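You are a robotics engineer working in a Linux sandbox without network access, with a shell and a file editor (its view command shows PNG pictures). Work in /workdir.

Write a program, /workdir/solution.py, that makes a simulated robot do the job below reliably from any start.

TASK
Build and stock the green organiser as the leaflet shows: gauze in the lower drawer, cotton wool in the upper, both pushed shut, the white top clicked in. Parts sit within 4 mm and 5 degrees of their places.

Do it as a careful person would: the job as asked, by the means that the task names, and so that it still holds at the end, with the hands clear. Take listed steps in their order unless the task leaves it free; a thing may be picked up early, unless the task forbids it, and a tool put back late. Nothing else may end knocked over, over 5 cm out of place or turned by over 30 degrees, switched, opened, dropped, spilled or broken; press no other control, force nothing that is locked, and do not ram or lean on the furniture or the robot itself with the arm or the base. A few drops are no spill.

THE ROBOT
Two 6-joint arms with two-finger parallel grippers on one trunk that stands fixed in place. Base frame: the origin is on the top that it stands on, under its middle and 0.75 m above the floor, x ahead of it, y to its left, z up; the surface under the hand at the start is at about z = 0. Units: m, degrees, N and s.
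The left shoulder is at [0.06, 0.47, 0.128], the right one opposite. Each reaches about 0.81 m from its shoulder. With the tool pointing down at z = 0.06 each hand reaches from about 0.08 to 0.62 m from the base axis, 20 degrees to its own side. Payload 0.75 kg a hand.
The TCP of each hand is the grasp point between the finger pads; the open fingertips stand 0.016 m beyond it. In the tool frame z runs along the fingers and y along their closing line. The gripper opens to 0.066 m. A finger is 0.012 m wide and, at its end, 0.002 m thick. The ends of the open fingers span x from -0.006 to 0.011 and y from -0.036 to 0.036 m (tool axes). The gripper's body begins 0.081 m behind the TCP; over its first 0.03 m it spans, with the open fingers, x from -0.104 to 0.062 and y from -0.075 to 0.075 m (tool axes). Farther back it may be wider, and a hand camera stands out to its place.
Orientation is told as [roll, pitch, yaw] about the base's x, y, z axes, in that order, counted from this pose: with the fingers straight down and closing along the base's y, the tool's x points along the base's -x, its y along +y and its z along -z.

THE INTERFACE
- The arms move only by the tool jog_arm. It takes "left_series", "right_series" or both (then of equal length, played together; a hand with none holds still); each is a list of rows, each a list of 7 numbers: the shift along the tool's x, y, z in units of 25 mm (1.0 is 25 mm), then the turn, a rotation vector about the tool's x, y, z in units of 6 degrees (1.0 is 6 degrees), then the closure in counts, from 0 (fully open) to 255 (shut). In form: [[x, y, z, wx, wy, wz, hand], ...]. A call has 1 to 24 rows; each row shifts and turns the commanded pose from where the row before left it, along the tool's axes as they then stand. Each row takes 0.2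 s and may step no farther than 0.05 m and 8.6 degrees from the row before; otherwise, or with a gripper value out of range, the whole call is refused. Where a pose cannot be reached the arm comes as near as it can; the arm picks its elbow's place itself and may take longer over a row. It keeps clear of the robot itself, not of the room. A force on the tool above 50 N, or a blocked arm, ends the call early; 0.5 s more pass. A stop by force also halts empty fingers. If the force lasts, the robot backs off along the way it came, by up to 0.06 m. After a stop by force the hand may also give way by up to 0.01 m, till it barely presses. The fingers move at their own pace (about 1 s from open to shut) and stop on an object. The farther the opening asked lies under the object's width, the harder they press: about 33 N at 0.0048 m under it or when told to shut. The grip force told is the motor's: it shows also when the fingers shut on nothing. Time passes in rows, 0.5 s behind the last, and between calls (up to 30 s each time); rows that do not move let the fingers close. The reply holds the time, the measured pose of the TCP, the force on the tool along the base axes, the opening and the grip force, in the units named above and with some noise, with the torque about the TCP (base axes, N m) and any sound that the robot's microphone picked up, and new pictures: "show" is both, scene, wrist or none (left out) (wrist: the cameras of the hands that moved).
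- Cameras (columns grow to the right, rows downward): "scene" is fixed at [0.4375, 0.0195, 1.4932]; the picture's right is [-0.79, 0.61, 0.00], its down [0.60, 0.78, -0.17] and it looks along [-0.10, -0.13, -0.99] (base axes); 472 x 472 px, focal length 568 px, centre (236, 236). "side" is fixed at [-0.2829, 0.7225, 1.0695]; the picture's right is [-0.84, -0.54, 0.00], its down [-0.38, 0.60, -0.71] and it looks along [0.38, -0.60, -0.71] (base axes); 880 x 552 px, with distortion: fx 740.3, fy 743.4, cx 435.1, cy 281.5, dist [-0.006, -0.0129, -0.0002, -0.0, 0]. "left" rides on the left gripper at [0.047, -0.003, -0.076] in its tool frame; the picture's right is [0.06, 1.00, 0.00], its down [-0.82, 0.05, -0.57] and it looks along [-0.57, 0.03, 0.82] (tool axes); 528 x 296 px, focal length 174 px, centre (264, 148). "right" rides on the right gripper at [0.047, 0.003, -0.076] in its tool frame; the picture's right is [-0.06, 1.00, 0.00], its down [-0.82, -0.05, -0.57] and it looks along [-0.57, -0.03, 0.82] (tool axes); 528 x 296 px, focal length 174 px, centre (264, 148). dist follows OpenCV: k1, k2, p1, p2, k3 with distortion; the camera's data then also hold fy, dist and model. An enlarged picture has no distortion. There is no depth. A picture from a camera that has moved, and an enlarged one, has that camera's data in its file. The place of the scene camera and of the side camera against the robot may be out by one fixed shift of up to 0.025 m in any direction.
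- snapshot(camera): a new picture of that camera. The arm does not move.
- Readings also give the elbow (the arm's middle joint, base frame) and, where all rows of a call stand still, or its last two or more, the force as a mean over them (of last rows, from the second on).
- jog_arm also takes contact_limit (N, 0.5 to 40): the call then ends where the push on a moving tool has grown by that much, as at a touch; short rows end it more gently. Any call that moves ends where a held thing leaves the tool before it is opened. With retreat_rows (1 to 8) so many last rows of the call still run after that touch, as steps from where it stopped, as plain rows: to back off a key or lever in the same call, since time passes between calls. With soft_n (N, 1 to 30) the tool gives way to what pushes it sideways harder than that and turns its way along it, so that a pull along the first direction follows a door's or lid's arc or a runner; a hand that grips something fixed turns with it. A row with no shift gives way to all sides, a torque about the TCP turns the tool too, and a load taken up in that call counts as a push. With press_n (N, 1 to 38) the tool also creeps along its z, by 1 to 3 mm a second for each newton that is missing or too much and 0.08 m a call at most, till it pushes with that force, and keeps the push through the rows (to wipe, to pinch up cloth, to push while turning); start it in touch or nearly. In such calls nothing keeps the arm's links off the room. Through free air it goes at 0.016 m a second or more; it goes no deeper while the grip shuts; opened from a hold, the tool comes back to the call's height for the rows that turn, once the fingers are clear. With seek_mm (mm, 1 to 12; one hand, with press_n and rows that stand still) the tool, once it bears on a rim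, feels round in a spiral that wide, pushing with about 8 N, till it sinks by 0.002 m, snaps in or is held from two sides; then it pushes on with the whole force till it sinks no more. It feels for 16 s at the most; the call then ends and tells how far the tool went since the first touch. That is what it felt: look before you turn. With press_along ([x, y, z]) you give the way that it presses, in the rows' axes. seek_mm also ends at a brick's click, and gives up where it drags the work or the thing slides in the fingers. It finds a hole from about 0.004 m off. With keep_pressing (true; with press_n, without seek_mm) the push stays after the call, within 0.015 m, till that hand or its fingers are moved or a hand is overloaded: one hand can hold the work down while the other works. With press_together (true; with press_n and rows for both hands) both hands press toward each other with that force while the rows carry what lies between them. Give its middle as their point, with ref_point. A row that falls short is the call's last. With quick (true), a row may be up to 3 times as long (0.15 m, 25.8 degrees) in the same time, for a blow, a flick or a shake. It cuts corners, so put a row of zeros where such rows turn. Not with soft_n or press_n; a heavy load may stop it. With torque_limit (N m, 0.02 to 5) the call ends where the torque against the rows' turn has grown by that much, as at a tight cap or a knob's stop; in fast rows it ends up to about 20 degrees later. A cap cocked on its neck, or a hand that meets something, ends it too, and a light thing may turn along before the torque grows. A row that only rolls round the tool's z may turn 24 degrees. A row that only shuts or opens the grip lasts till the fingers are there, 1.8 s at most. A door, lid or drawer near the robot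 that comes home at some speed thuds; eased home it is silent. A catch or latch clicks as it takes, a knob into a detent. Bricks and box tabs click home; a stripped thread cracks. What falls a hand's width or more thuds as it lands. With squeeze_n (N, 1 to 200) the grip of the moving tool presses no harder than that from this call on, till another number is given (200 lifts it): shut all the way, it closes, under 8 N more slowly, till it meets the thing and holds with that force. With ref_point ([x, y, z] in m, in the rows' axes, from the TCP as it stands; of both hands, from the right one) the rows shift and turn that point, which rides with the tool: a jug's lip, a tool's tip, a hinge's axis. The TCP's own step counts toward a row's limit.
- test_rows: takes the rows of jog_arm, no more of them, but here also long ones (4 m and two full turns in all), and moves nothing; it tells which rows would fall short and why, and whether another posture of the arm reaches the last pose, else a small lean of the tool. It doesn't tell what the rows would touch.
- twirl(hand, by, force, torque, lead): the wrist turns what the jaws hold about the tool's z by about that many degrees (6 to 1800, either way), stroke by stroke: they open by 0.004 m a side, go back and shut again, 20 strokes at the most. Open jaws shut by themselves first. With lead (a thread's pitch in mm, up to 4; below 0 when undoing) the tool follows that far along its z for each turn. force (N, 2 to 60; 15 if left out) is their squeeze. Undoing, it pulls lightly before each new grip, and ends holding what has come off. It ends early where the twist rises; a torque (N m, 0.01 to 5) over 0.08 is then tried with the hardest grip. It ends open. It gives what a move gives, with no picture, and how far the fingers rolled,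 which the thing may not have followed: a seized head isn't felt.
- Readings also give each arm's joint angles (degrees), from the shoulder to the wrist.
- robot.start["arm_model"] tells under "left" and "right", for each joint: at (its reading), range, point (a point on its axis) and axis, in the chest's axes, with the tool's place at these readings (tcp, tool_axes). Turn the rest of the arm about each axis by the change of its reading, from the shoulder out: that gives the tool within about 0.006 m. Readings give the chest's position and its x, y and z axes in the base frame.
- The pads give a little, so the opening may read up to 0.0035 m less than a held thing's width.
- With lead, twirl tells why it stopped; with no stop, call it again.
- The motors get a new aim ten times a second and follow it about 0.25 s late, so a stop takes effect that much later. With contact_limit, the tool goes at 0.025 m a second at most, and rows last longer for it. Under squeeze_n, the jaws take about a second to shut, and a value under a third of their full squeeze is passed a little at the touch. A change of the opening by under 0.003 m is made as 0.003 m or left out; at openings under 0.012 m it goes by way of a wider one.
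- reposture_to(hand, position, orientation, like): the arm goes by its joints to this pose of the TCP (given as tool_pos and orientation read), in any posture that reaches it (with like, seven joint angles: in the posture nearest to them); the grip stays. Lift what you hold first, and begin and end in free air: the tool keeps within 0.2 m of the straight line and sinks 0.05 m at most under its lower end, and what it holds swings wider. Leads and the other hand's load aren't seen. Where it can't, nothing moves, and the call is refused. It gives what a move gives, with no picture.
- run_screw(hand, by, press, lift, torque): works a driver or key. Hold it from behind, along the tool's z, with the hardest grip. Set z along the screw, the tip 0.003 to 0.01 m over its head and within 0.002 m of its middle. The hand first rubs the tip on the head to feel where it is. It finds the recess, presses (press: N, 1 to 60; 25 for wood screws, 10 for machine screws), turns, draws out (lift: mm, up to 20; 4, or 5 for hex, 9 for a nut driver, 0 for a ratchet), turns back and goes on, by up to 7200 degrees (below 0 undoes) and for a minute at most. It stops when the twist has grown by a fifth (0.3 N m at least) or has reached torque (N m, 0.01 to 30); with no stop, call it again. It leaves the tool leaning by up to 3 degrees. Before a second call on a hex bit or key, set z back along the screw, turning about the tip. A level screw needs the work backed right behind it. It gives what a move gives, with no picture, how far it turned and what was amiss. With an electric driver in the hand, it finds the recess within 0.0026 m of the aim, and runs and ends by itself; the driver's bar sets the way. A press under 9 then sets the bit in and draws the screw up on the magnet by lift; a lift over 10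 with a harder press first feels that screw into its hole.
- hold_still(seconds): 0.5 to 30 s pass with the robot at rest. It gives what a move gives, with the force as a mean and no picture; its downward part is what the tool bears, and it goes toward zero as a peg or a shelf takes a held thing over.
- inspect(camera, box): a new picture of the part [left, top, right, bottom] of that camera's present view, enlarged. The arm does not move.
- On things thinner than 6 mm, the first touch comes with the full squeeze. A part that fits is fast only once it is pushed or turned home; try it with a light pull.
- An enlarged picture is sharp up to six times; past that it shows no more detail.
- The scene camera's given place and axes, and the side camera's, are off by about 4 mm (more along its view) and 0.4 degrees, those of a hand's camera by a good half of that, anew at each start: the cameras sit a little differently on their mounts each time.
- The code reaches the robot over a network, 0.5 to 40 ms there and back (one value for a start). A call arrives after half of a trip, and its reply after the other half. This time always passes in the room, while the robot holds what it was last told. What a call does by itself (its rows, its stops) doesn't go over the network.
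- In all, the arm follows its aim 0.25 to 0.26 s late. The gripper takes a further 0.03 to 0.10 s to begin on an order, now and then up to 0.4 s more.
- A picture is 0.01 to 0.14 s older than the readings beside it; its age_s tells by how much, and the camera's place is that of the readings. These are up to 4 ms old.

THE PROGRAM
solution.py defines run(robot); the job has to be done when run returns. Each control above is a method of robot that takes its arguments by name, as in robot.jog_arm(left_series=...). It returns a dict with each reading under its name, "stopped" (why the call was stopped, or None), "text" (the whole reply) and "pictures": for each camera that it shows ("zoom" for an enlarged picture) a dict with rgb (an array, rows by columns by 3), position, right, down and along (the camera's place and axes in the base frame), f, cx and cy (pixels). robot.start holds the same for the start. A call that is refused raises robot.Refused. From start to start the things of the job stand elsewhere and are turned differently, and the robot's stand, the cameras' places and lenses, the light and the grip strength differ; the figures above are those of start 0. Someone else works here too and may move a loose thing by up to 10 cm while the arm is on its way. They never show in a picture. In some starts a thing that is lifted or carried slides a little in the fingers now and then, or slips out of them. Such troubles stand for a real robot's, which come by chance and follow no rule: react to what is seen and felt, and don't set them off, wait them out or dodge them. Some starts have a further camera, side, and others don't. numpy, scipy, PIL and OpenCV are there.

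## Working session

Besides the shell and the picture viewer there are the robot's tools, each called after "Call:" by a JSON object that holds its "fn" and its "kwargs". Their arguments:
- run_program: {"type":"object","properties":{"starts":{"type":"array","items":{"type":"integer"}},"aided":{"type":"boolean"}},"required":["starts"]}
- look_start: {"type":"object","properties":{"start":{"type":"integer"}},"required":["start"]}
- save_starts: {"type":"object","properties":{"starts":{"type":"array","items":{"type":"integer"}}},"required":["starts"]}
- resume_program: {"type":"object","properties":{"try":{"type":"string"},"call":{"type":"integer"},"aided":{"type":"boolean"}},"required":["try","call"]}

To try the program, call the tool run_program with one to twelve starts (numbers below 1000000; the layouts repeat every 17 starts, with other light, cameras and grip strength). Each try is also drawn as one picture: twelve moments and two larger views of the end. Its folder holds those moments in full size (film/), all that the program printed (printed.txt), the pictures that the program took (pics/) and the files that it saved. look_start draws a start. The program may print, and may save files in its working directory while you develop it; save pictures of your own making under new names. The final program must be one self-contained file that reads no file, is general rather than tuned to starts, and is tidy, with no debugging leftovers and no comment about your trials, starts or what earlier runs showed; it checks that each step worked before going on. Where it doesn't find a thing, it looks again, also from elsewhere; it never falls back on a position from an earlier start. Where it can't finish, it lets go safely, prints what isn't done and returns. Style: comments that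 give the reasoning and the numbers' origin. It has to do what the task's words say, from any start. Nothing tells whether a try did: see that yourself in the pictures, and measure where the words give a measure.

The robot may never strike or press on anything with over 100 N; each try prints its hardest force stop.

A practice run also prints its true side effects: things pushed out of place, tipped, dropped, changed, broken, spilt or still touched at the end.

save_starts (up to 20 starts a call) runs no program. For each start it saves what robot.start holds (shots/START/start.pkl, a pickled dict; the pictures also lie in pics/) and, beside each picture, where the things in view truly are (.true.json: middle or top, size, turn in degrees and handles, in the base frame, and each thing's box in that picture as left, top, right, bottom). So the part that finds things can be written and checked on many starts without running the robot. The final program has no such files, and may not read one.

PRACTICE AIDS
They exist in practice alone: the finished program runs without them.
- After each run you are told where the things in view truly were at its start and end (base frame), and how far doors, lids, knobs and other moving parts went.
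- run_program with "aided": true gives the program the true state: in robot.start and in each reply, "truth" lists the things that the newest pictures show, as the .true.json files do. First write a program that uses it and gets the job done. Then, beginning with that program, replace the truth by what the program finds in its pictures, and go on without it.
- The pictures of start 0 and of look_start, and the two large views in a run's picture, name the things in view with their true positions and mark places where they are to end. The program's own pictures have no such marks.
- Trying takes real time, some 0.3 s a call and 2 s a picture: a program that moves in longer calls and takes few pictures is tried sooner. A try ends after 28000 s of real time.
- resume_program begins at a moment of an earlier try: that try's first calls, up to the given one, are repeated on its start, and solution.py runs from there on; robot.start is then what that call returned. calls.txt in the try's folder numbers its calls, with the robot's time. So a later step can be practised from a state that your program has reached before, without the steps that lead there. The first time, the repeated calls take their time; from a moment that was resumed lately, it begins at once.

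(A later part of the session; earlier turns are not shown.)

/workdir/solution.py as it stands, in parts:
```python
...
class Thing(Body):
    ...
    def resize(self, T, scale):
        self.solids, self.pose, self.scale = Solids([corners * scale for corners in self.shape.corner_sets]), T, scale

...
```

Call:
{"fn": "run_program", "kwargs": {"starts": [283,284,285,286,287,288,289,290,295,296,297,298]}}

```text
start 283: the program ran to its end; ended at 1187 s after 724 calls; force stops 0; side effects: none; picture: runs/049_start283/film.png
truly, at the start (base frame, m): green organiser shell middle [0.402, -0.09, 0.056], turned -93.0 degrees; tall long divider middle [0.329, -0.369, 0.046], turned -94.0 degrees; low long divider middle [0.267, -0.365, 0.033], turned -94.0 degrees; tall short divider middle [0.2, -0.436, 0.042], turned -94.0 degrees; low short divider middle [0.21, -0.283, 0.031], turned -94.0 degrees; low short divider middle [0.205, -0.359, 0.031], turned -94.0 degrees; surgical spirit bottle middle [0.477, -0.271, 0.071], turned -85.0 degrees; green drawer middle [0.283, 0.257, 0.03], turned -97.0 degrees; green drawer middle [0.269, 0.141, 0.03], turned -97.0 degrees; gauze pack middle [0.499, 0.121, 0.019], turned 12.0 degrees; folded cotton wool middle [0.529, 0.273, 0.021], turned -2.0 degrees; organiser top middle [0.449, -0.407, 0.018], turned 31.0 degrees; binder clip middle [0.268, -0.512, 0.398], turned -13.0 degrees; drawer board middle [0.354, 0.189, 0.004], turned -97.0 degrees; binder clip jaw middle [0.266, -0.519, 0.406], turned to -0.0 degrees (shut 0.0, open 40.0); divider board middle [0.333, -0.369, 0.011], turned -94.0 degrees
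truly, at the end (base frame, m): green organiser shell middle [0.409, -0.08, 0.056], turned -94.0 degrees; tall long divider middle [0.427, -0.133, 0.039], turned 86.0 degrees; low long divider middle [0.38, -0.128, 0.027], turned -94.0 degrees; tall short divider middle [0.458, -0.135, 0.036], turned -3.0 degrees; low short divider middle [0.353, -0.099, 0.025], turned -4.0 degrees; low short divider middle [0.348, -0.154, 0.025], turned -4.0 degrees; surgical spirit bottle middle [0.457, -0.177, 0.065], turned -35.0 degrees; green drawer middle [0.407, 0.003, 0.075], turned -94.0 degrees; green drawer middle [0.407, 0.004, 0.024], turned -94.0 degrees; gauze pack middle [0.412, 0.003, 0.017], turned 85.0 degrees; folded cotton wool middle [0.416, 0.003, 0.069], turned 86.0 degrees; organiser top middle [0.416, 0.003, 0.113], turned 86.0 degrees; clear tape middle [0.352, 0.349, 0.008]; white plastic pouch middle [0.356, 0.415, 0.006]; drawer board middle [0.354, 0.189, 0.004], turned -97.0 degrees; upper organiser drawer middle [0.708, 0.143, 0.062], slid to -0.0 (shut 0.0, open 0.121)
truly, parts that move: binder clip jaw turns from 0 (shut) to 40 (open) degrees: -0 at the start, -0 to -0 on the way, -0 at the end; upper organiser drawer slides from 0 (shut) to 121 (open) mm: -0 at the start, -0 to -0 on the way, -0 at the end; lower organiser drawer slides from 0 (shut) to 121 (open) mm: 1.4 at the start, 1.4 to 1.4 on the way, 1.4 at the end
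tall long divider: the right arm was stopped in row 5 (right hand): the held thing left the tool; the commanded pose is now the measured one
The organiser is built and stocked.

start 284: the program ran to its end; ended at 1178 s after 726 calls; force stops 0; side effects: none; picture: runs/049_start284/film.png
truly, at the start (base frame, m): green organiser shell middle [0.408, -0.106, 0.049], turned -104.0 degrees; tall long divider middle [0.346, -0.375, 0.04], turned -97.0 degrees; low long divider middle [0.292, -0.368, 0.029], turned -97.0 degrees; tall short divider middle [0.228, -0.428, 0.037], turned -97.0 degrees; low short divider middle [0.245, -0.292, 0.027], turned -97.0 degrees; low short divider middle [0.237, -0.36, 0.027], turned -97.0 degrees; surgical spirit bottle middle [0.196, -0.024, 0.054], turned -29.0 degrees; green drawer middle [0.282, 0.255, 0.027], turned -94.0 degrees; green drawer middle [0.171, 0.136, 0.026], turned 80.0 degrees; gauze pack middle [0.525, 0.095, 0.016], turned 127.0 degrees; folded cotton wool middle [0.529, 0.26, 0.019], turned 60.0 degrees; organiser top middle [0.054, -0.22, 0.006], turned 174.0 degrees; drawer board middle [0.355, 0.185, 0.002], turned -94.0 degrees; binder clip middle [0.26, -0.51, 0.396], turned -13.0 degrees; binder clip jaw middle [0.258, -0.517, 0.405], turned to -0.0 degrees (shut 0.0, open 40.0); divider board middle [0.351, -0.376, 0.009], turned -97.0 degrees
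truly, at the end (base frame, m): green organiser shell middle [0.416, -0.103, 0.049], turned -106.0 degrees; tall long divider middle [0.421, -0.151, 0.034], turned 74.0 degrees; low long divider middle [0.381, -0.139, 0.023], turned -106.0 degrees; tall short divider middle [0.449, -0.159, 0.031], turned -15.0 degrees; low short divider middle [0.362, -0.109, 0.021], turned 165.0 degrees; low short divider middle [0.349, -0.156, 0.021], turned -15.0 degrees; surgical spirit bottle middle [0.439, -0.195, 0.057], turned -77.0 degrees; green drawer middle [0.429, -0.027, 0.066], turned -106.0 degrees; green drawer middle [0.429, -0.027, 0.021], turned -105.0 degrees; gauze pack middle [0.433, -0.03, 0.014], turned 74.0 degrees; folded cotton wool middle [0.436, -0.03, 0.061], turned 74.0 degrees; organiser top middle [0.436, -0.03, 0.101], turned -106.0 degrees; clear tape middle [0.351, 0.349, 0.007]; white plastic pouch middle [0.355, 0.416, 0.004]; drawer board middle [0.355, 0.185, 0.002], turned -94.0 degrees; upper organiser drawer middle [0.705, 0.143, 0.062], slid to -0.0 (shut 0.0, open 0.124)
truly, parts that move: binder clip jaw turns from 0 (shut) to 40 (open) degrees: -0 at the start, -0 to -0 on the way, -0 at the end; upper organiser drawer slides from 0 (shut) to 124 (open) mm: -0 at the start, -0 to -0 on the way, -0 at the end; lower organiser drawer slides from 0 (shut) to 124 (open) mm: 1.4 at the start, 1.4 to 1.4 on the way, 1.4 at the end
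The organiser is built and stocked.

start 285: the program ran to its end; ended at 1191 s after 779 calls; force stops 0; side effects: none; picture: runs/049_start285/film.png
truly, at the start (base frame, m): green organiser shell middle [0.408, -0.037, 0.047], turned -76.0 degrees; tall long divider middle [0.366, -0.331, 0.038], turned -92.0 degrees; low long divider middle [0.309, -0.329, 0.026], turned -92.0 degrees; tall short divider middle [0.248, -0.398, 0.035], turned -92.0 degrees; low short divider middle [0.253, -0.254, 0.024], turned -92.0 degrees; low short divider middle [0.25, -0.325, 0.024], turned -92.0 degrees; surgical spirit bottle middle [0.282, -0.16, 0.053], turned 9.0 degrees; green drawer middle [0.241, 0.324, 0.024], turned 105.0 degrees; green drawer middle [0.172, 0.183, 0.023], turned -91.0 degrees; gauze pack middle [0.39, 0.186, 0.014], turned 66.0 degrees; folded cotton wool middle [0.519, 0.232, 0.016], turned 147.0 degrees; organiser top middle [0.491, -0.359, 0.011], turned -179.0 degrees; binder clip middle [0.338, -0.444, 0.391], turned -5.0 degrees; binder clip jaw middle [0.337, -0.451, 0.399], turned to -0.0 degrees (shut 0.0, open 40.0); divider board middle [0.372, -0.331, 0.005], turned -92.0 degrees; drawer board middle [0.346, 0.268, -0.002], turned -84.0 degrees
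truly, at the end (base frame, m): green organiser shell middle [0.41, -0.04, 0.047], turned -76.0 degrees; tall long divider middle [0.441, -0.082, 0.032], turned 104.0 degrees; low long divider middle [0.397, -0.092, 0.02], turned -76.0 degrees; tall short divider middle [0.47, -0.075, 0.029], turned 15.0 degrees; low short divider middle [0.365, -0.073, 0.018], turned 14.0 degrees; low short divider middle [0.377, -0.124, 0.018], turned 14.0 degrees; surgical spirit bottle middle [0.48, -0.113, 0.056], turned 24.0 degrees; green drawer middle [0.383, 0.034, 0.065], turned -76.0 degrees; green drawer middle [0.383, 0.034, 0.018], turned -76.0 degrees; gauze pack middle [0.388, 0.035, 0.01], turned 104.0 degrees; folded cotton wool middle [0.393, 0.038, 0.06], turned 103.0 degrees; organiser top middle [0.391, 0.037, 0.102], turned -76.0 degrees; clear tape middle [0.309, 0.42, 0.003]; white plastic pouch middle [0.304, 0.486, 0.0]; drawer board middle [0.346, 0.268, -0.002], turned -84.0 degrees; divider board middle [0.337, -0.329, 0.005], turned -90.0 degrees
truly, parts that move: binder clip jaw turns from 0 (shut) to 40 (open) degrees: -0 at the start, -0 to -0 on the way, -0 at the end; upper organiser drawer slides from 0 (shut) to 124 (open) mm: -0 at the start, -0 to -0 on the way, -0 at the end; lower organiser drawer slides from 0 (shut) to 124 (open) mm: 1.4 at the start, 1.4 to 1.4 on the way, 1.4 at the end
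left short divider: the left short divider is not where it was
The organiser is built and stocked.

start 286: the program ran to its end; ended at 1237 s after 718 calls; force stops 0; side effects: none; picture: runs/049_start286/film.png
truly, at the start (base frame, m): green organiser shell middle [0.381, -0.144, 0.053], turned -92.0 degrees; tall long divider middle [0.336, -0.455, 0.043], turned -103.0 degrees; low long divider middle [0.281, -0.442, 0.032], turned -103.0 degrees; tall short divider middle [0.208, -0.496, 0.04], turned -103.0 degrees; low short divider middle [0.242, -0.358, 0.03], turned -103.0 degrees; low short divider middle [0.226, -0.427, 0.03], turned -103.0 degrees; surgical spirit bottle middle [0.224, -0.243, 0.058], turned 149.0 degrees; green drawer middle [0.314, 0.217, 0.03], turned -92.0 degrees; green drawer middle [0.187, 0.062, 0.028], turned -54.0 degrees; gauze pack middle [0.541, 0.093, 0.02], turned 134.0 degrees; folded cotton wool middle [0.522, 0.219, 0.022], turned 89.0 degrees; organiser top middle [0.425, -0.45, 0.017], turned -30.0 degrees; binder clip middle [0.276, -0.567, 0.399], turned -12.0 degrees; white plastic pouch middle [0.355, 0.361, 0.006]; binder clip jaw middle [0.274, -0.574, 0.407], turned to -0.0 degrees (shut 0.0, open 40.0); divider board middle [0.342, -0.456, 0.011], turned -103.0 degrees
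truly, at the end (base frame, m): green organiser shell middle [0.398, -0.142, 0.053], turned -99.0 degrees; tall long divider middle [0.41, -0.192, 0.037], turned -99.0 degrees; low long divider middle [0.366, -0.185, 0.026], turned -99.0 degrees; tall short divider middle [0.439, -0.196, 0.035], turned -9.0 degrees; low short divider middle [0.343, -0.155, 0.024], turned 171.0 degrees; low short divider middle [0.336, -0.206, 0.024], turned 171.0 degrees; surgical spirit bottle middle [0.432, -0.235, 0.061], turned -170.0 degrees; green drawer middle [0.402, -0.065, 0.07], turned -99.0 degrees; green drawer middle [0.401, -0.064, 0.023], turned -99.0 degrees; gauze pack middle [0.409, -0.065, 0.016], turned -99.0 degrees; folded cotton wool middle [0.41, -0.064, 0.065], turned 82.0 degrees; organiser top middle [0.41, -0.065, 0.106], turned 81.0 degrees; clear tape middle [0.352, 0.294, 0.009]; drawer board middle [0.388, 0.152, 0.005], turned -92.0 degrees; white plastic pouch middle [0.355, 0.361, 0.006]
truly, parts that move: binder clip jaw turns from 0 (shut) to 40 (open) degrees: -0 at the start, -0 to -0 on the way, -0 at the end; upper organiser drawer slides from 0 (shut) to 127 (open) mm: 0 at the start, 0 to 0 on the way, 0 at the end; lower organiser drawer slides from 0 (shut) to 127 (open) mm: 1.5 at the start, 1.5 to 1.5 on the way, 1.5 at the end
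The organiser is built and stocked.

start 287: the program ran to its end; ended at 1253 s after 758 calls; force stops 0; side effects: none; picture: runs/049_start287/film.png
truly, at the start (base frame, m): green organiser shell middle [0.386, -0.1, 0.051], turned -85.0 degrees; tall long divider middle [0.396, -0.393, 0.041], turned -86.0 degrees; low long divider middle [0.334, -0.398, 0.029], turned -86.0 degrees; tall short divider middle [0.278, -0.477, 0.038], turned -86.0 degrees; low short divider middle [0.267, -0.325, 0.027], turned -86.0 degrees; low short divider middle [0.273, -0.4, 0.027], turned -86.0 degrees; surgical spirit bottle middle [0.216, -0.361, 0.057], turned 42.0 degrees; green drawer middle [0.167, 0.205, 0.026], turned 148.0 degrees; green drawer middle [0.177, 0.023, 0.023], turned 85.0 degrees; gauze pack middle [0.537, 0.068, 0.011], turned -38.0 degrees; folded cotton wool middle [0.387, 0.096, 0.018], turned 144.0 degrees; organiser top middle [0.508, -0.366, 0.013], turned 14.0 degrees; binder clip middle [0.322, -0.53, 0.394], turned -5.0 degrees; binder clip jaw middle [0.321, -0.537, 0.402], turned to -0.0 degrees (shut 0.0, open 40.0); white plastic pouch middle [0.293, 0.401, 0.001]; glue stick middle [0.308, -0.613, 0.432], turned -175.0 degrees
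truly, at the end (base frame, m): green organiser shell middle [0.364, -0.129, 0.051], turned -85.0 degrees; tall long divider middle [0.389, -0.176, 0.035], turned 95.0 degrees; low long divider middle [0.343, -0.18, 0.023], turned 95.0 degrees; tall short divider middle [0.421, -0.174, 0.032], turned 4.0 degrees; low short divider middle [0.311, -0.156, 0.021], turned 5.0 degrees; low short divider middle [0.316, -0.21, 0.021], turned -175.0 degrees; surgical spirit bottle middle [0.424, -0.216, 0.06], turned -118.0 degrees; green drawer middle [0.349, -0.047, 0.07], turned -85.0 degrees; green drawer middle [0.349, -0.047, 0.02], turned -85.0 degrees; gauze pack middle [0.356, -0.047, 0.012], turned -86.0 degrees; folded cotton wool middle [0.356, -0.042, 0.065], turned -86.0 degrees; organiser top middle [0.358, -0.046, 0.108], turned 94.0 degrees; white plastic pouch middle [0.293, 0.401, 0.001]; drawer board middle [0.333, 0.177, 0.0], turned -85.0 degrees; upper organiser drawer middle [0.676, 0.18, 0.062], slid to 0.0 (shut 0.0, open 0.13); lower organiser drawer middle [0.674, 0.18, 0.012], slid to 0.0015 (shut 0.0, open 0.13)
truly, parts that move: binder clip jaw turns from 0 (shut) to 40 (open) degrees: -0 at the start, -0 to -0 on the way, -0 at the end; upper organiser drawer slides from 0 (shut) to 130 (open) mm: 0 at the start, 0 to 0 on the way, 0 at the end; lower organiser drawer slides from 0 (shut) to 130 (open) mm: 1.5 at the start, 1.5 to 1.5 on the way, 1.5 at the end
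The organiser is built and stocked.

start 288: the program ran to its end; ended at 1349 s after 726 calls; force stops 0; side effects: none; picture: runs/049_start288/film.png
truly, at the start (base frame, m): green organiser shell middle [0.396, -0.084, 0.052], turned -94.0 degrees; tall long divider middle [0.333, -0.378, 0.041], turned -97.0 degrees; low long divider middle [0.271, -0.37, 0.029], turned -97.0 degrees; tall short divider middle [0.2, -0.438, 0.038], turned -97.0 degrees; low short divider middle [0.219, -0.284, 0.027], turned -97.0 degrees; low short divider middle [0.21, -0.36, 0.027], turned -97.0 degrees; surgical spirit bottle middle [0.098, -0.297, 0.057], turned 65.0 degrees; green drawer middle [0.24, 0.233, 0.025], turned 82.0 degrees; green drawer middle [0.208, 0.066, 0.024], turned -32.0 degrees; gauze pack middle [0.368, 0.106, 0.014], turned -70.0 degrees; folded cotton wool middle [0.514, 0.205, 0.017], turned 66.0 degrees; organiser top middle [0.44, -0.489, 0.013], turned 26.0 degrees; binder clip middle [0.25, -0.502, 0.392], turned -14.0 degrees; binder clip jaw middle [0.248, -0.509, 0.401], turned to -0.0 degrees (shut 0.0, open 40.0); white plastic pouch middle [0.365, 0.422, 0.001]; muscle gel tube middle [0.304, -0.588, 0.441], turned 176.0 degrees
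truly, at the end (base frame, m): green organiser shell middle [0.405, -0.083, 0.052], turned -96.0 degrees; tall long divider middle [0.422, -0.135, 0.035], turned -96.0 degrees; low long divider middle [0.374, -0.131, 0.022], turned -96.0 degrees; tall short divider middle [0.454, -0.139, 0.032], turned -6.0 degrees; low short divider middle [0.347, -0.101, 0.02], turned -6.0 degrees; low short divider middle [0.342, -0.156, 0.02], turned -6.0 degrees; surgical spirit bottle middle [0.45, -0.181, 0.06], turned 70.0 degrees; green drawer middle [0.405, 0.003, 0.071], turned -96.0 degrees; green drawer middle [0.405, 0.003, 0.02], turned -96.0 degrees; gauze pack middle [0.41, 0.0, 0.012], turned 84.0 degrees; folded cotton wool middle [0.416, 0.001, 0.065], turned 84.0 degrees; organiser top middle [0.414, 0.001, 0.11], turned 84.0 degrees; white plastic pouch middle [0.365, 0.422, 0.001]; clear tape middle [0.359, 0.356, 0.004]; drawer board middle [0.387, 0.198, -0.001], turned -94.0 degrees; binder clip middle [0.25, -0.502, 0.392], turned -14.0 degrees
truly, parts that move: binder clip jaw turns from 0 (shut) to 40 (open) degrees: -0 at the start, -0 to -0 on the way, -0 at the end; upper organiser drawer slides from 0 (shut) to 125 (open) mm: -0 at the start, -0 to -0 on the way, -0 at the end; lower organiser drawer slides from 0 (shut) to 125 (open) mm: 1.4 at the start, 1.4 to 1.4 on the way, 1.4 at the end
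The organiser is built and stocked.

start 289: the program ran to its end; ended at 1382 s after 783 calls; force stops 0; side effects: none; picture: runs/049_start289/film.png
truly, at the start (base frame, m): green organiser shell middle [0.368, -0.09, 0.051], turned -82.0 degrees; tall long divider middle [0.323, -0.381, 0.042], turned -86.0 degrees; low long divider middle [0.268, -0.384, 0.03], turned -86.0 degrees; tall short divider middle [0.217, -0.455, 0.039], turned -86.0 degrees; low short divider middle [0.208, -0.317, 0.029], turned -86.0 degrees; low short divider middle [0.213, -0.386, 0.029], turned -86.0 degrees; surgical spirit bottle middle [0.205, -0.079, 0.056], turned 8.0 degrees; green drawer middle [0.243, 0.243, 0.029], turned -90.0 degrees; green drawer middle [0.167, 0.086, 0.029], turned -158.0 degrees; gauze pack middle [0.463, 0.121, 0.019], turned -155.0 degrees; folded cotton wool middle [0.453, 0.277, 0.021], turned 165.0 degrees; organiser top middle [0.434, -0.492, 0.016], turned -6.0 degrees; divider board middle [0.328, -0.38, 0.01], turned -86.0 degrees; drawer board middle [0.316, 0.181, 0.004], turned -90.0 degrees; organiser leaflet middle [0.607, -0.296, 0.134], turned -92.0 degrees; binder clip middle [0.243, -0.538, 0.398], turned -9.0 degrees
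truly, at the end (base frame, m): green organiser shell middle [0.372, -0.09, 0.051], turned -84.0 degrees; tall long divider middle [0.395, -0.133, 0.036], turned -84.0 degrees; low long divider middle [0.353, -0.137, 0.025], turned -84.0 degrees; tall short divider middle [0.424, -0.131, 0.033], turned 6.0 degrees; low short divider middle [0.324, -0.115, 0.023], turned 6.0 degrees; low short divider middle [0.329, -0.165, 0.023], turned -174.0 degrees; surgical spirit bottle middle [0.428, -0.168, 0.059], turned 78.0 degrees; green drawer middle [0.357, -0.014, 0.068], turned -84.0 degrees; green drawer middle [0.356, -0.014, 0.023], turned -84.0 degrees; gauze pack middle [0.362, -0.014, 0.016], turned -84.0 degrees; folded cotton wool middle [0.363, -0.016, 0.063], turned 96.0 degrees; organiser top middle [0.364, -0.015, 0.103], turned 96.0 degrees; clear tape middle [0.279, 0.326, 0.009]; drawer board middle [0.316, 0.181, 0.004], turned -90.0 degrees
truly, parts that move: binder clip jaw turns from 0 (shut) to 40 (open) degrees: -0 at the start, -0 to -0 on the way, -0 at the end; upper organiser drawer slides from 0 (shut) to 122 (open) mm: -0 at the start, -0 to -0 on the way, -0 at the end; lower organiser drawer slides from 0 (shut) to 122 (open) mm: 1.4 at the start, 1.4 to 1.4 on the way, 1.4 at the end
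bottle: the right arm was stopped in row 5 (right hand): the held thing left the tool; the commanded pose is now the measured one
upper drawer: the upper drawer is not where it was
The organiser is built and stocked.

start 290: the program ran to its end; ended at 1144 s after 676 calls; force stops 0; side effects: none; picture: runs/049_start290/film.png
truly, at the start (base frame, m): green organiser shell middle [0.387, -0.067, 0.049], turned -89.0 degrees; tall long divider middle [0.326, -0.334, 0.04], turned -90.0 degrees; low long divider middle [0.271, -0.334, 0.029], turned -90.0 degrees; tall short divider middle [0.216, -0.402, 0.037], turned -90.0 degrees; low short divider middle [0.215, -0.264, 0.027], turned -90.0 degrees; low short divider middle [0.216, -0.332, 0.027], turned -90.0 degrees; surgical spirit bottle middle [0.277, -0.481, 0.055], turned 156.0 degrees; green drawer middle [0.268, 0.237, 0.027], turned -91.0 degrees; green drawer middle [0.2, 0.066, 0.025], turned 13.0 degrees; gauze pack middle [0.514, 0.145, 0.017], turned -59.0 degrees; folded cotton wool middle [0.446, 0.326, 0.017], turned 2.0 degrees; organiser top middle [0.434, -0.397, 0.015], turned -160.0 degrees; binder clip middle [0.277, -0.483, 0.396], turned -9.0 degrees; binder clip jaw middle [0.276, -0.49, 0.404], turned to -0.0 degrees (shut 0.0, open 40.0); divider board middle [0.332, -0.333, 0.009], turned -90.0 degrees; white plastic pouch middle [0.314, 0.447, 0.005]
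truly, at the end (base frame, m): green organiser shell middle [0.391, -0.07, 0.049], turned -91.0 degrees; tall long divider middle [0.409, -0.116, 0.035], turned -91.0 degrees; low long divider middle [0.367, -0.115, 0.024], turned 89.0 degrees; tall short divider middle [0.438, -0.116, 0.032], turned -1.0 degrees; low short divider middle [0.341, -0.09, 0.022], turned 180.0 degrees; low short divider middle [0.34, -0.14, 0.022], turned -1.0 degrees; surgical spirit bottle middle [0.438, -0.156, 0.057], turned -131.0 degrees; green drawer middle [0.384, 0.004, 0.067], turned -91.0 degrees; green drawer middle [0.384, 0.006, 0.021], turned -91.0 degrees; gauze pack middle [0.39, 0.006, 0.014], turned -91.0 degrees; folded cotton wool middle [0.391, 0.006, 0.062], turned 90.0 degrees; organiser top middle [0.392, 0.005, 0.101], turned -90.0 degrees; divider board middle [0.332, -0.334, 0.009], turned -90.0 degrees; drawer board middle [0.364, 0.2, 0.003], turned -91.0 degrees
truly, parts that move: binder clip jaw turns from 0 (shut) to 40 (open) degrees: -0 at the start, -0 to -0 on the way, -0 at the end; upper organiser drawer slides from 0 (shut) to 121 (open) mm: -0 at the start, -0 to -0 on the way, -0 at the end; lower organiser drawer slides from 0 (shut) to 121 (open) mm: 1.4 at the start, 1.4 to 1.4 on the way, 1.4 at the end
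The organiser is built and stocked.

start 295: the program ran to its end; ended at 1540 s after 850 calls; force stops 0; side effects: none; picture: runs/049_start295/film.png
truly, at the start (base frame, m): green organiser shell middle [0.402, -0.008, 0.047], turned -85.0 degrees; tall long divider middle [0.389, -0.319, 0.037], turned -91.0 degrees; low long divider middle [0.329, -0.318, 0.025], turned -91.0 degrees; tall short divider middle [0.268, -0.39, 0.034], turned -91.0 degrees; low short divider middle [0.27, -0.24, 0.023], turned -91.0 degrees; low short divider middle [0.269, -0.314, 0.023], turned -91.0 degrees; surgical spirit bottle middle [0.526, -0.091, 0.052], turned 155.0 degrees; green drawer middle [0.226, 0.316, 0.022], turned -85.0 degrees; green drawer middle [0.324, 0.201, 0.022], turned -90.0 degrees; gauze pack middle [0.231, 0.047, 0.002], turned 5.0 degrees; folded cotton wool middle [0.449, 0.307, 0.014], turned -3.0 degrees; organiser top middle [0.488, -0.375, 0.009], turned 171.0 degrees; binder clip middle [0.327, -0.444, 0.389], turned -5.0 degrees; divider board middle [0.395, -0.319, 0.003], turned -91.0 degrees; drawer board middle [0.311, 0.263, -0.004], turned -85.0 degrees; muscle gel tube middle [0.394, -0.521, 0.436], turned -175.0 degrees
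truly, at the end (base frame, m): green organiser shell middle [0.396, -0.005, 0.047], turned -87.0 degrees; tall long divider middle [0.419, -0.053, 0.031], turned 93.0 degrees; low long divider middle [0.372, -0.055, 0.019], turned 93.0 degrees; tall short divider middle [0.45, -0.051, 0.028], turned 3.0 degrees; low short divider middle [0.342, -0.03, 0.017], turned -177.0 degrees; low short divider middle [0.345, -0.084, 0.017], turned -177.0 degrees; surgical spirit bottle middle [0.451, -0.093, 0.055], turned 158.0 degrees; green drawer middle [0.383, 0.076, 0.065], turned -87.0 degrees; green drawer middle [0.383, 0.077, 0.016], turned -87.0 degrees; gauze pack middle [0.39, 0.079, 0.008], turned -87.0 degrees; folded cotton wool middle [0.391, 0.077, 0.06], turned 92.0 degrees; organiser top middle [0.392, 0.077, 0.103], turned -87.0 degrees; white plastic pouch middle [0.288, 0.486, -0.002]; cotton wool middle [0.288, 0.489, -0.003], its own corners [[0.221, 0.548, -0.004], [0.233, 0.418, -0.004], [0.356, 0.428, -0.005], [0.343, 0.56, -0.004]], 100% lying open; clear tape middle [0.293, 0.419, 0.0]; drawer board middle [0.311, 0.263, -0.004], turned -85.0 degrees
truly, parts that move: upper organiser drawer slides from 0 (shut) to 129 (open) mm: 0 at the start, 0 to 0 on the way, 0 at the end; lower organiser drawer slides from 0 (shut) to 129 (open) mm: 1.5 at the start, 1.5 to 1.5 on the way, 1.5 at the end
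tall long divider: the right arm was stopped in row 5 (right hand): the held thing left the tool; the commanded pose is now the measured one
lower drawer: no arm can get there
lower drawer: no arm can get there
The organiser is built and stocked.

start 296: the program ran to its end; ended at 1554 s after 904 calls; force stops 0; side effects: none; picture: runs/049_start296/film.png
truly, at the start (base frame, m): green organiser shell middle [0.41, -0.037, 0.048], turned -95.0 degrees; tall long divider middle [0.362, -0.339, 0.039], turned -91.0 degrees; low long divider middle [0.306, -0.338, 0.027], turned -91.0 degrees; tall short divider middle [0.247, -0.407, 0.036], turned -91.0 degrees; low short divider middle [0.249, -0.265, 0.026], turned -91.0 degrees; low short divider middle [0.248, -0.335, 0.026], turned -91.0 degrees; surgical spirit bottle middle [0.129, -0.292, 0.054], turned -48.0 degrees; green drawer middle [0.327, 0.305, 0.025], turned -92.0 degrees; green drawer middle [0.268, 0.187, 0.025], turned -94.0 degrees; gauze pack middle [0.245, -0.025, 0.007], turned 21.0 degrees; folded cotton wool middle [0.52, 0.297, 0.016], turned 140.0 degrees; organiser top middle [0.464, -0.438, 0.013], turned -172.0 degrees; binder clip middle [0.28, -0.47, 0.394], turned -9.0 degrees; white plastic pouch middle [0.318, 0.46, 0.002]; clear tape middle [0.318, 0.393, 0.005]; glue stick middle [0.26, -0.553, 0.433], turned -179.0 degrees
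truly, at the end (base frame, m): green organiser shell middle [0.43, -0.044, 0.048], turned -99.0 degrees; tall long divider middle [0.441, -0.093, 0.033], turned 81.0 degrees; low long divider middle [0.398, -0.086, 0.022], turned 81.0 degrees; tall short divider middle [0.47, -0.098, 0.03], turned -8.0 degrees; low short divider middle [0.376, -0.057, 0.02], turned -9.0 degrees; low short divider middle [0.367, -0.108, 0.02], turned 171.0 degrees; surgical spirit bottle middle [0.465, -0.137, 0.057], turned 81.0 degrees; green drawer middle [0.434, 0.033, 0.066], turned -99.0 degrees; green drawer middle [0.434, 0.035, 0.019], turned -99.0 degrees; gauze pack middle [0.441, 0.034, 0.012], turned 82.0 degrees; folded cotton wool middle [0.442, 0.034, 0.061], turned 81.0 degrees; organiser top middle [0.441, 0.033, 0.102], turned -99.0 degrees; clear tape middle [0.318, 0.393, 0.005]; white plastic pouch middle [0.318, 0.46, 0.002]; drawer board middle [0.345, 0.244, 0.0], turned -94.0 degrees; upper organiser drawer middle [0.684, 0.208, 0.06], slid to 0.0 (shut 0.0, open 0.123)
truly, parts that move: upper organiser drawer slides from 0 (shut) to 123 (open) mm: 0 at the start, 0 to 0 on the way, 0 at the end; lower organiser drawer slides from 0 (shut) to 123 (open) mm: 1.4 at the start, 1.4 to 1.4 on the way, 1.4 at the end
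gauze: the gauze is not where it was
The organiser is built and stocked.

start 297: the program ran to its end; ended at 1196 s after 768 calls; force stops 0; side effects: none; picture: runs/049_start297/film.png
truly, at the start (base frame, m): green organiser shell middle [0.397, -0.074, 0.043], turned -90.0 degrees; tall long divider middle [0.324, -0.339, 0.034], turned -98.0 degrees; low long divider middle [0.268, -0.331, 0.024], turned -98.0 degrees; tall short divider middle [0.204, -0.389, 0.033], turned -98.0 degrees; low short divider middle [0.223, -0.253, 0.022], turned -98.0 degrees; low short divider middle [0.214, -0.321, 0.022], turned -98.0 degrees; surgical spirit bottle middle [0.373, -0.294, 0.057], turned 154.0 degrees; green drawer middle [0.263, 0.293, 0.02], turned 91.0 degrees; green drawer middle [0.153, 0.106, 0.018], turned -166.0 degrees; gauze pack middle [0.442, 0.167, 0.011], turned 92.0 degrees; folded cotton wool middle [0.514, 0.25, 0.013], turned -69.0 degrees; organiser top middle [0.413, -0.475, 0.007], turned -101.0 degrees; binder clip middle [0.279, -0.501, 0.39], turned -10.0 degrees; white plastic pouch middle [0.332, 0.429, -0.002]; clear tape middle [0.331, 0.362, 0.001]; muscle gel tube middle [0.338, -0.584, 0.434], turned 180.0 degrees
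truly, at the end (base frame, m): green organiser shell middle [0.408, -0.082, 0.043], turned -90.0 degrees; tall long divider middle [0.427, -0.127, 0.028], turned -91.0 degrees; low long divider middle [0.384, -0.126, 0.017], turned -91.0 degrees; tall short divider middle [0.455, -0.127, 0.025], turned 0.0 degrees; low short divider middle [0.359, -0.101, 0.015], turned 0.0 degrees; low short divider middle [0.358, -0.151, 0.015], turned -1.0 degrees; surgical spirit bottle middle [0.455, -0.167, 0.05], turned 141.0 degrees; green drawer middle [0.401, -0.005, 0.06], turned -90.0 degrees; green drawer middle [0.401, -0.006, 0.014], turned -90.0 degrees; gauze pack middle [0.408, -0.005, 0.008], turned 90.0 degrees; folded cotton wool middle [0.414, -0.005, 0.055], turned -90.0 degrees; organiser top middle [0.409, -0.006, 0.094], turned -90.0 degrees; white plastic pouch middle [0.332, 0.429, -0.002]; clear tape middle [0.331, 0.362, 0.001]; drawer board middle [0.352, 0.202, -0.004], turned -95.0 degrees; upper organiser drawer middle [0.694, 0.171, 0.055], slid to 0.0 (shut 0.0, open 0.123)
truly, parts that move: upper organiser drawer slides from 0 (shut) to 123 (open) mm: 0 at the start, 0 to 0 on the way, 0 at the end; lower organiser drawer slides from 0 (shut) to 123 (open) mm: 1.4 at the start, 1.4 to 1.4 on the way, 1.4 at the end
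The organiser is built and stocked.

start 298: the program ran to its end; ended at 1135 s after 670 calls; force stops 0; side effects: none; picture: runs/049_start298/film.png
truly, at the start (base frame, m): green organiser shell middle [0.398, -0.109, 0.052], turned -99.0 degrees; tall long divider middle [0.325, -0.39, 0.043], turned -87.0 degrees; low long divider middle [0.269, -0.393, 0.031], turned -87.0 degrees; tall short divider middle [0.215, -0.466, 0.04], turned -87.0 degrees; low short divider middle [0.207, -0.324, 0.029], turned -87.0 degrees; low short divider middle [0.211, -0.395, 0.029], turned -87.0 degrees; surgical spirit bottle middle [0.59, 0.078, 0.058], turned 104.0 degrees; green drawer middle [0.346, 0.23, 0.029], turned -157.0 degrees; green drawer middle [0.153, -0.007, 0.02], turned 157.0 degrees; gauze pack middle [0.5, 0.16, 0.019], turned 76.0 degrees; folded cotton wool middle [0.547, 0.272, 0.021], turned -167.0 degrees; organiser top middle [0.417, -0.479, 0.017], turned -12.0 degrees; binder clip middle [0.257, -0.506, 0.397], turned -15.0 degrees; drawer board middle [0.391, 0.19, 0.004], turned -99.0 degrees; binder clip jaw middle [0.255, -0.513, 0.405], turned to -0.0 degrees (shut 0.0, open 40.0); divider board middle [0.331, -0.39, 0.011], turned -87.0 degrees
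truly, at the end (base frame, m): green organiser shell middle [0.398, -0.112, 0.052], turned -101.0 degrees; tall long divider middle [0.408, -0.161, 0.037], turned -101.0 degrees; low long divider middle [0.365, -0.153, 0.025], turned -101.0 degrees; tall short divider middle [0.437, -0.167, 0.034], turned -12.0 degrees; low short divider middle [0.343, -0.123, 0.024], turned 169.0 degrees; low short divider middle [0.333, -0.173, 0.024], turned -11.0 degrees; surgical spirit bottle middle [0.43, -0.209, 0.06], turned 22.0 degrees; green drawer middle [0.405, -0.033, 0.07], turned -101.0 degrees; green drawer middle [0.405, -0.034, 0.023], turned -101.0 degrees; gauze pack middle [0.411, -0.035, 0.016], turned 79.0 degrees; folded cotton wool middle [0.417, -0.037, 0.065], turned -101.0 degrees; organiser top middle [0.413, -0.035, 0.106], turned 79.0 degrees; white plastic pouch middle [0.39, 0.415, 0.006]; clear tape middle [0.383, 0.349, 0.009]; drawer board middle [0.391, 0.19, 0.004], turned -99.0 degrees
truly, parts that move: binder clip jaw turns from 0 (shut) to 40 (open) degrees: -0 at the start, -0 to -0 on the way, -0 at the end; upper organiser drawer slides from 0 (shut) to 129 (open) mm: 0 at the start, 0 to 0 on the way, 0 at the end; lower organiser drawer slides from 0 (shut) to 129 (open) mm: 1.5 at the start, 1.5 to 1.5 on the way, 1.5 at the end
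The organiser is built and stocked.
```

```bash
cd /workdir && cat > ends49.txt <<'EOF'
283 409 -80 56 -94|427 -133 39 86|380 -128 27 -94|458 -135 36 -3|353 -99 25 -4|348 -154 25 -4|457 -177 65 0|407 3 75 -94|407 4 24 -94|412 3 17 85|416 3 69 86|416 3 113 86
284 416 -103 49 -106|421 -151 34 74|381 -139 23 -106|449 -159 31 -15|362 -109 21 165|349 -156 21 -15|439 -195 57 0|429 -27 66 -106|429 -27 21 -105|433 -30 14 74|436 -30 61 74|436 -30 101 -106
285 410 -40 47 -76|441 -82 32 104|397 -92 20 -76|470 -75 29 15|365 -73 18 14|377 -124 18 14|480 -113 56 0|383 34 65 -76|383 34 18 -76|388 35 10 104|393 38 60 103|391 37 102 -76
286 398 -142 53 -99|410 -192 37 -99|366 -185 26 -99|439 -196 35 -9|343 -155 24 171|336 -206 24 171|432 -235 61 0|402 -65 70 -99|401 -64 23 -99|409 -65 16 -99|410 -64 65 82|410 -65 106 81
287 364 -129 51 -85|389 -176 35 95|343 -180 23 95|421 -174 32 4|311 -156 21 5|316 -210 21 -175|424 -216 60 0|349 -47 70 -85|349 -47 20 -85|356 -47 12 -86|356 -42 65 -86|358 -46 108 94
288 405 -83 52 -96|422 -135 35 -96|374 -131 22 -96|454 -139 32 -6|347 -101 20 -6|342 -156 20 -6|450 -181 60 0|405 3 71 -96|405 3 20 -96|410 0 12 84|416 1 65 84|414 1 110 84
289 372 -90 51 -84|395 -133 36 -84|353 -137 25 -84|424 -131 33 6|324 -115 23 6|329 -165 23 -174|428 -168 59 0|357 -14 68 -84|356 -14 23 -84|362 -14 16 -84|363 -16 63 96|364 -15 103 96
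290 391 -70 49 -91|409 -116 35 -91|367 -115 24 89|438 -116 32 -1|341 -90 22 180|340 -140 22 -1|438 -156 57 0|384 4 67 -91|384 6 21 -91|390 6 14 -91|391 6 62 90|392 5 101 -90
295 396 -5 47 -87|419 -53 31 93|372 -55 19 93|450 -51 28 3|342 -30 17 -177|345 -84 17 -177|451 -93 55 0|383 76 65 -87|383 77 16 -87|390 79 8 -87|391 77 60 92|392 77 103 -87
296 430 -44 48 -99|441 -93 33 81|398 -86 22 81|470 -98 30 -8|376 -57 20 -9|367 -108 20 171|465 -137 57 0|434 33 66 -99|434 35 19 -99|441 34 12 82|442 34 61 81|441 33 102 -99
297 408 -82 43 -90|427 -127 28 -91|384 -126 17 -91|455 -127 25 0|359 -101 15 0|358 -151 15 -1|455 -167 50 0|401 -5 60 -90|401 -6 14 -90|408 -5 8 90|414 -5 55 -90|409 -6 94 -90
298 398 -112 52 -101|408 -161 37 -101|365 -153 25 -101|437 -167 34 -12|343 -123 24 169|333 -173 24 -11|430 -209 60 0|405 -33 70 -101|405 -34 23 -101|411 -35 16 79|417 -37 65 -101|413 -35 106 79
EOF
python3 chk.py ends49.txt; python3 - <<'EOF'
import cv2,glob,numpy as np
I=[]
for d in sorted(glob.glob('runs/049_*')):
    i=cv2.imread(sorted(glob.glob(d+'/film/1[01]*'))[-1]); i=cv2.resize((255*(i/255)**.7).astype('u1'),(400,400),interpolation=cv2.INTER_AREA); cv2.putText(i,d[-3:],(5,390),0,.7,(0,255,255),2); I.append(i)
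cv2.imwrite('v/out.png',np.vstack([np.hstack(I[k:k+4]) for k in (0,4,8)]))
EOF
md5sum solution.py /tmp/solution_049.py; sed -n '/^class TopJob/,/^class /p' solution.py | grep -n -i -E 'click|snap|is_home'
```

```text
283 tl 1.6 ll 0.4 ts 1.4 ls 0.8 rs 0.7 bot 2.2 ud 1.5 ld 0.6 gau 2.3 cot 3.2 top 1.4 | worst turn 1.0
284 tl 1.2 ll 0.9 ts 0.6 ls 0.6 rs 0.4 bot 0.9 ud 1.6 ld 1.6 gau 3.0 cot 1.9 top 1.2 | worst turn 1.0
285 tl 1.3 ll 0.8 ts 1.5 ls 0.7 rs 0.5 bot 1.3 ud 1.3 ld 1.5 gau 2.6 cot 4.5 top 1.3 | worst turn 1.0
286 tl 0.9 ll 1.0 ts 0.8 ls 0.8 rs 0.6 bot 1.4 ud 1.7 ld 1.8 gau 1.1 cot 1.9 top 0.5 | worst turn 1.0
287 tl 1.0 ll 1.2 ts 0.9 ls 0.9 rs 1.0 bot 0.8 ud 1.0 ld 0.7 gau 1.8 cot 5.0 top 1.4 | worst turn 1.0
288 tl 1.0 ll 0.8 ts 1.1 ls 1.3 rs 1.3 bot 1.6 ud 1.0 ld 0.9 gau 3.1 cot 4.0 top 0.6 | worst turn 0.0
289 tl 0.9 ll 0.7 ts 1.1 ls 0.7 rs 0.7 bot 0.5 ud 1.4 ld 1.6 gau 2.0 cot 2.3 top 0.7 | worst turn 0.0
290 tl 1.3 ll 1.3 ts 1.0 ls 1.2 rs 1.5 bot 2.4 ud 2.5 ld 1.1 gau 1.9 cot 2.9 top 1.0 | worst turn 1.0
295 tl 0.6 ll 1.3 ts 0.8 ls 1.2 rs 1.0 bot 1.7 ud 1.1 ld 0.6 gau 2.0 cot 2.1 top 0.4 | worst turn 1.0
296 tl 1.4 ll 1.4 ts 1.4 ls 0.9 rs 1.8 bot 1.6 ud 1.6 ld 1.2 gau 1.9 cot 3.0 top 1.7 | worst turn 1.0
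297 tl 0.2 ll 1.2 ts 0.6 ls 1.5 rs 0.8 bot 2.3 ud 1.6 ld 0.7 gau 2.5 cot 7.7 top 1.1 | worst turn 1.0
298 tl 1.1 ll 0.4 ts 0.9 ls 1.1 rs 1.2 bot 3.2 ud 1.2 ld 0.8 gau 2.1 cot 6.3 top 0.9 | worst turn 1.0
72447dde8cf6741a2b287109d25553e2  solution.py
72447dde8cf6741a2b287109d25553e2  /tmp/solution_049.py
32:    def clicked(self):
33:        return self.presses > 0 and "snap" in self.bench.sounds
35:    def is_home(self):
36:        """It sinks too little to be seen when it clicks. If no click is heard, two rounds of pressing have to do."""
37:        return self.clicked or self.presses > 1 and super().is_home()
50:                if not self.clicked:
52:        if not self.clicked:
53:            print("top: no click was heard")
```

View /workdir/v/out.png

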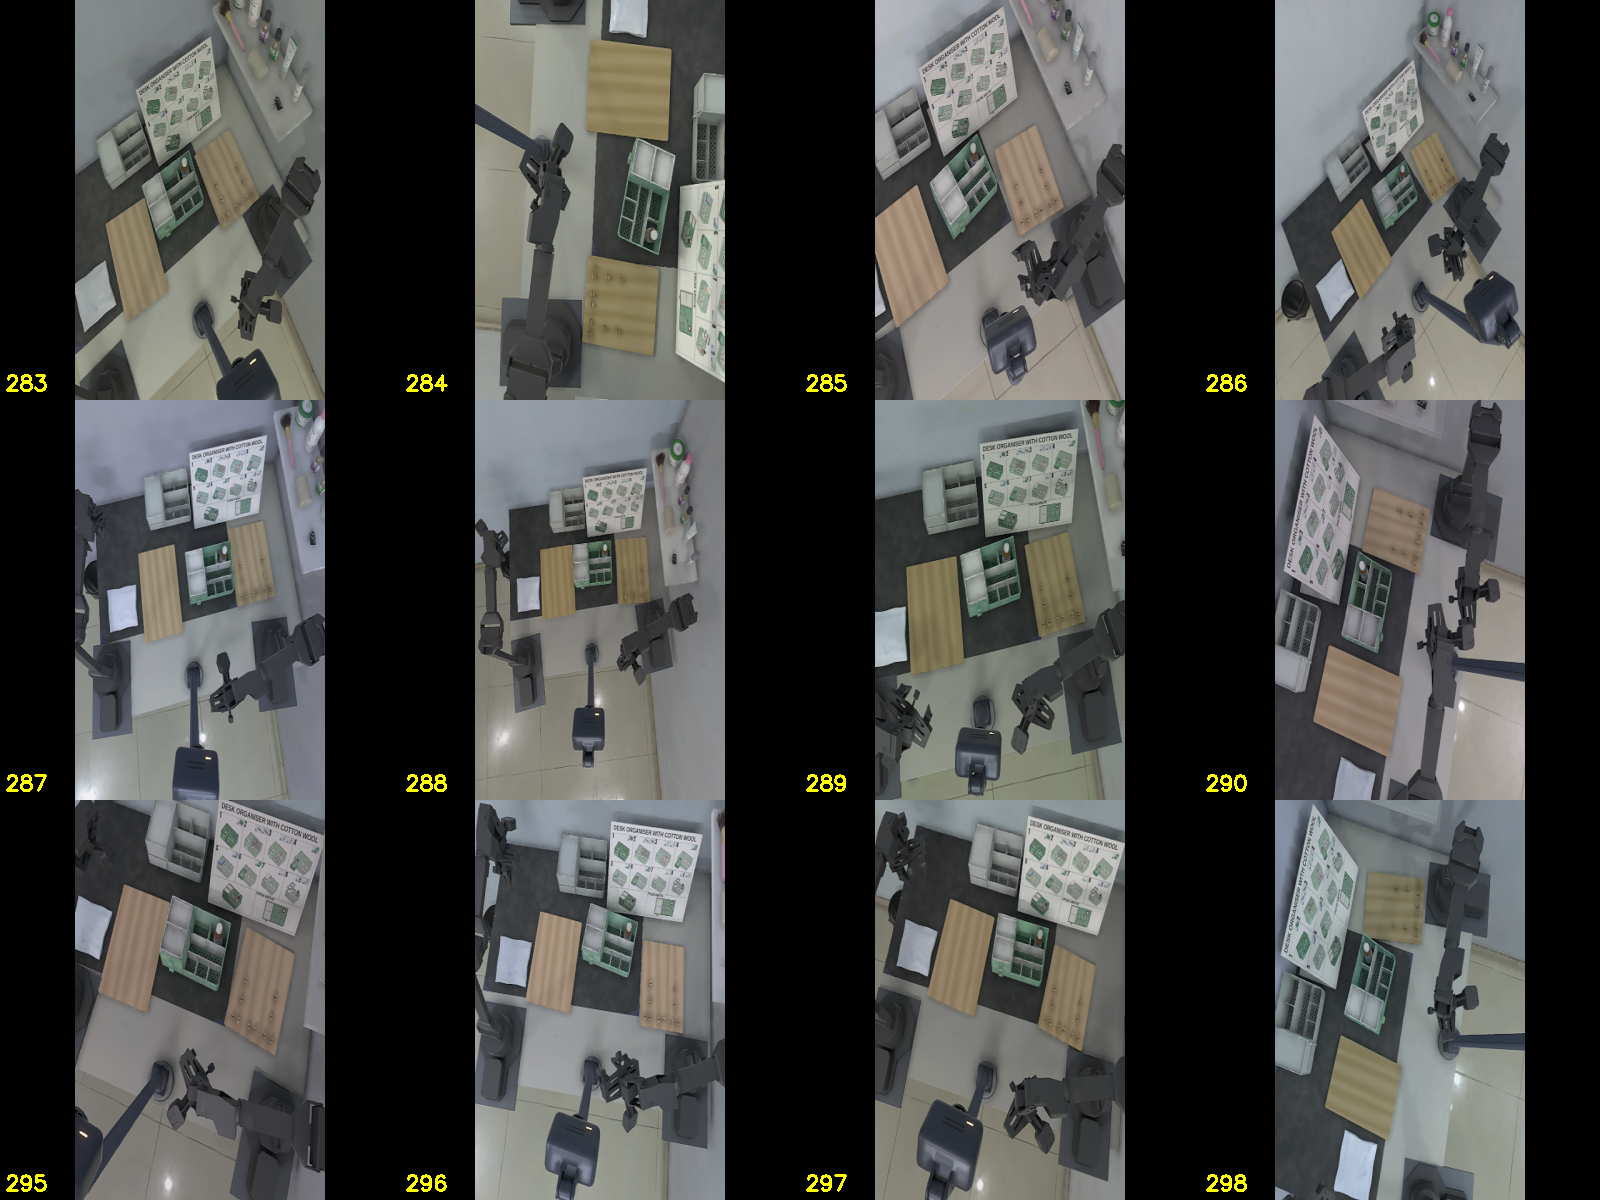

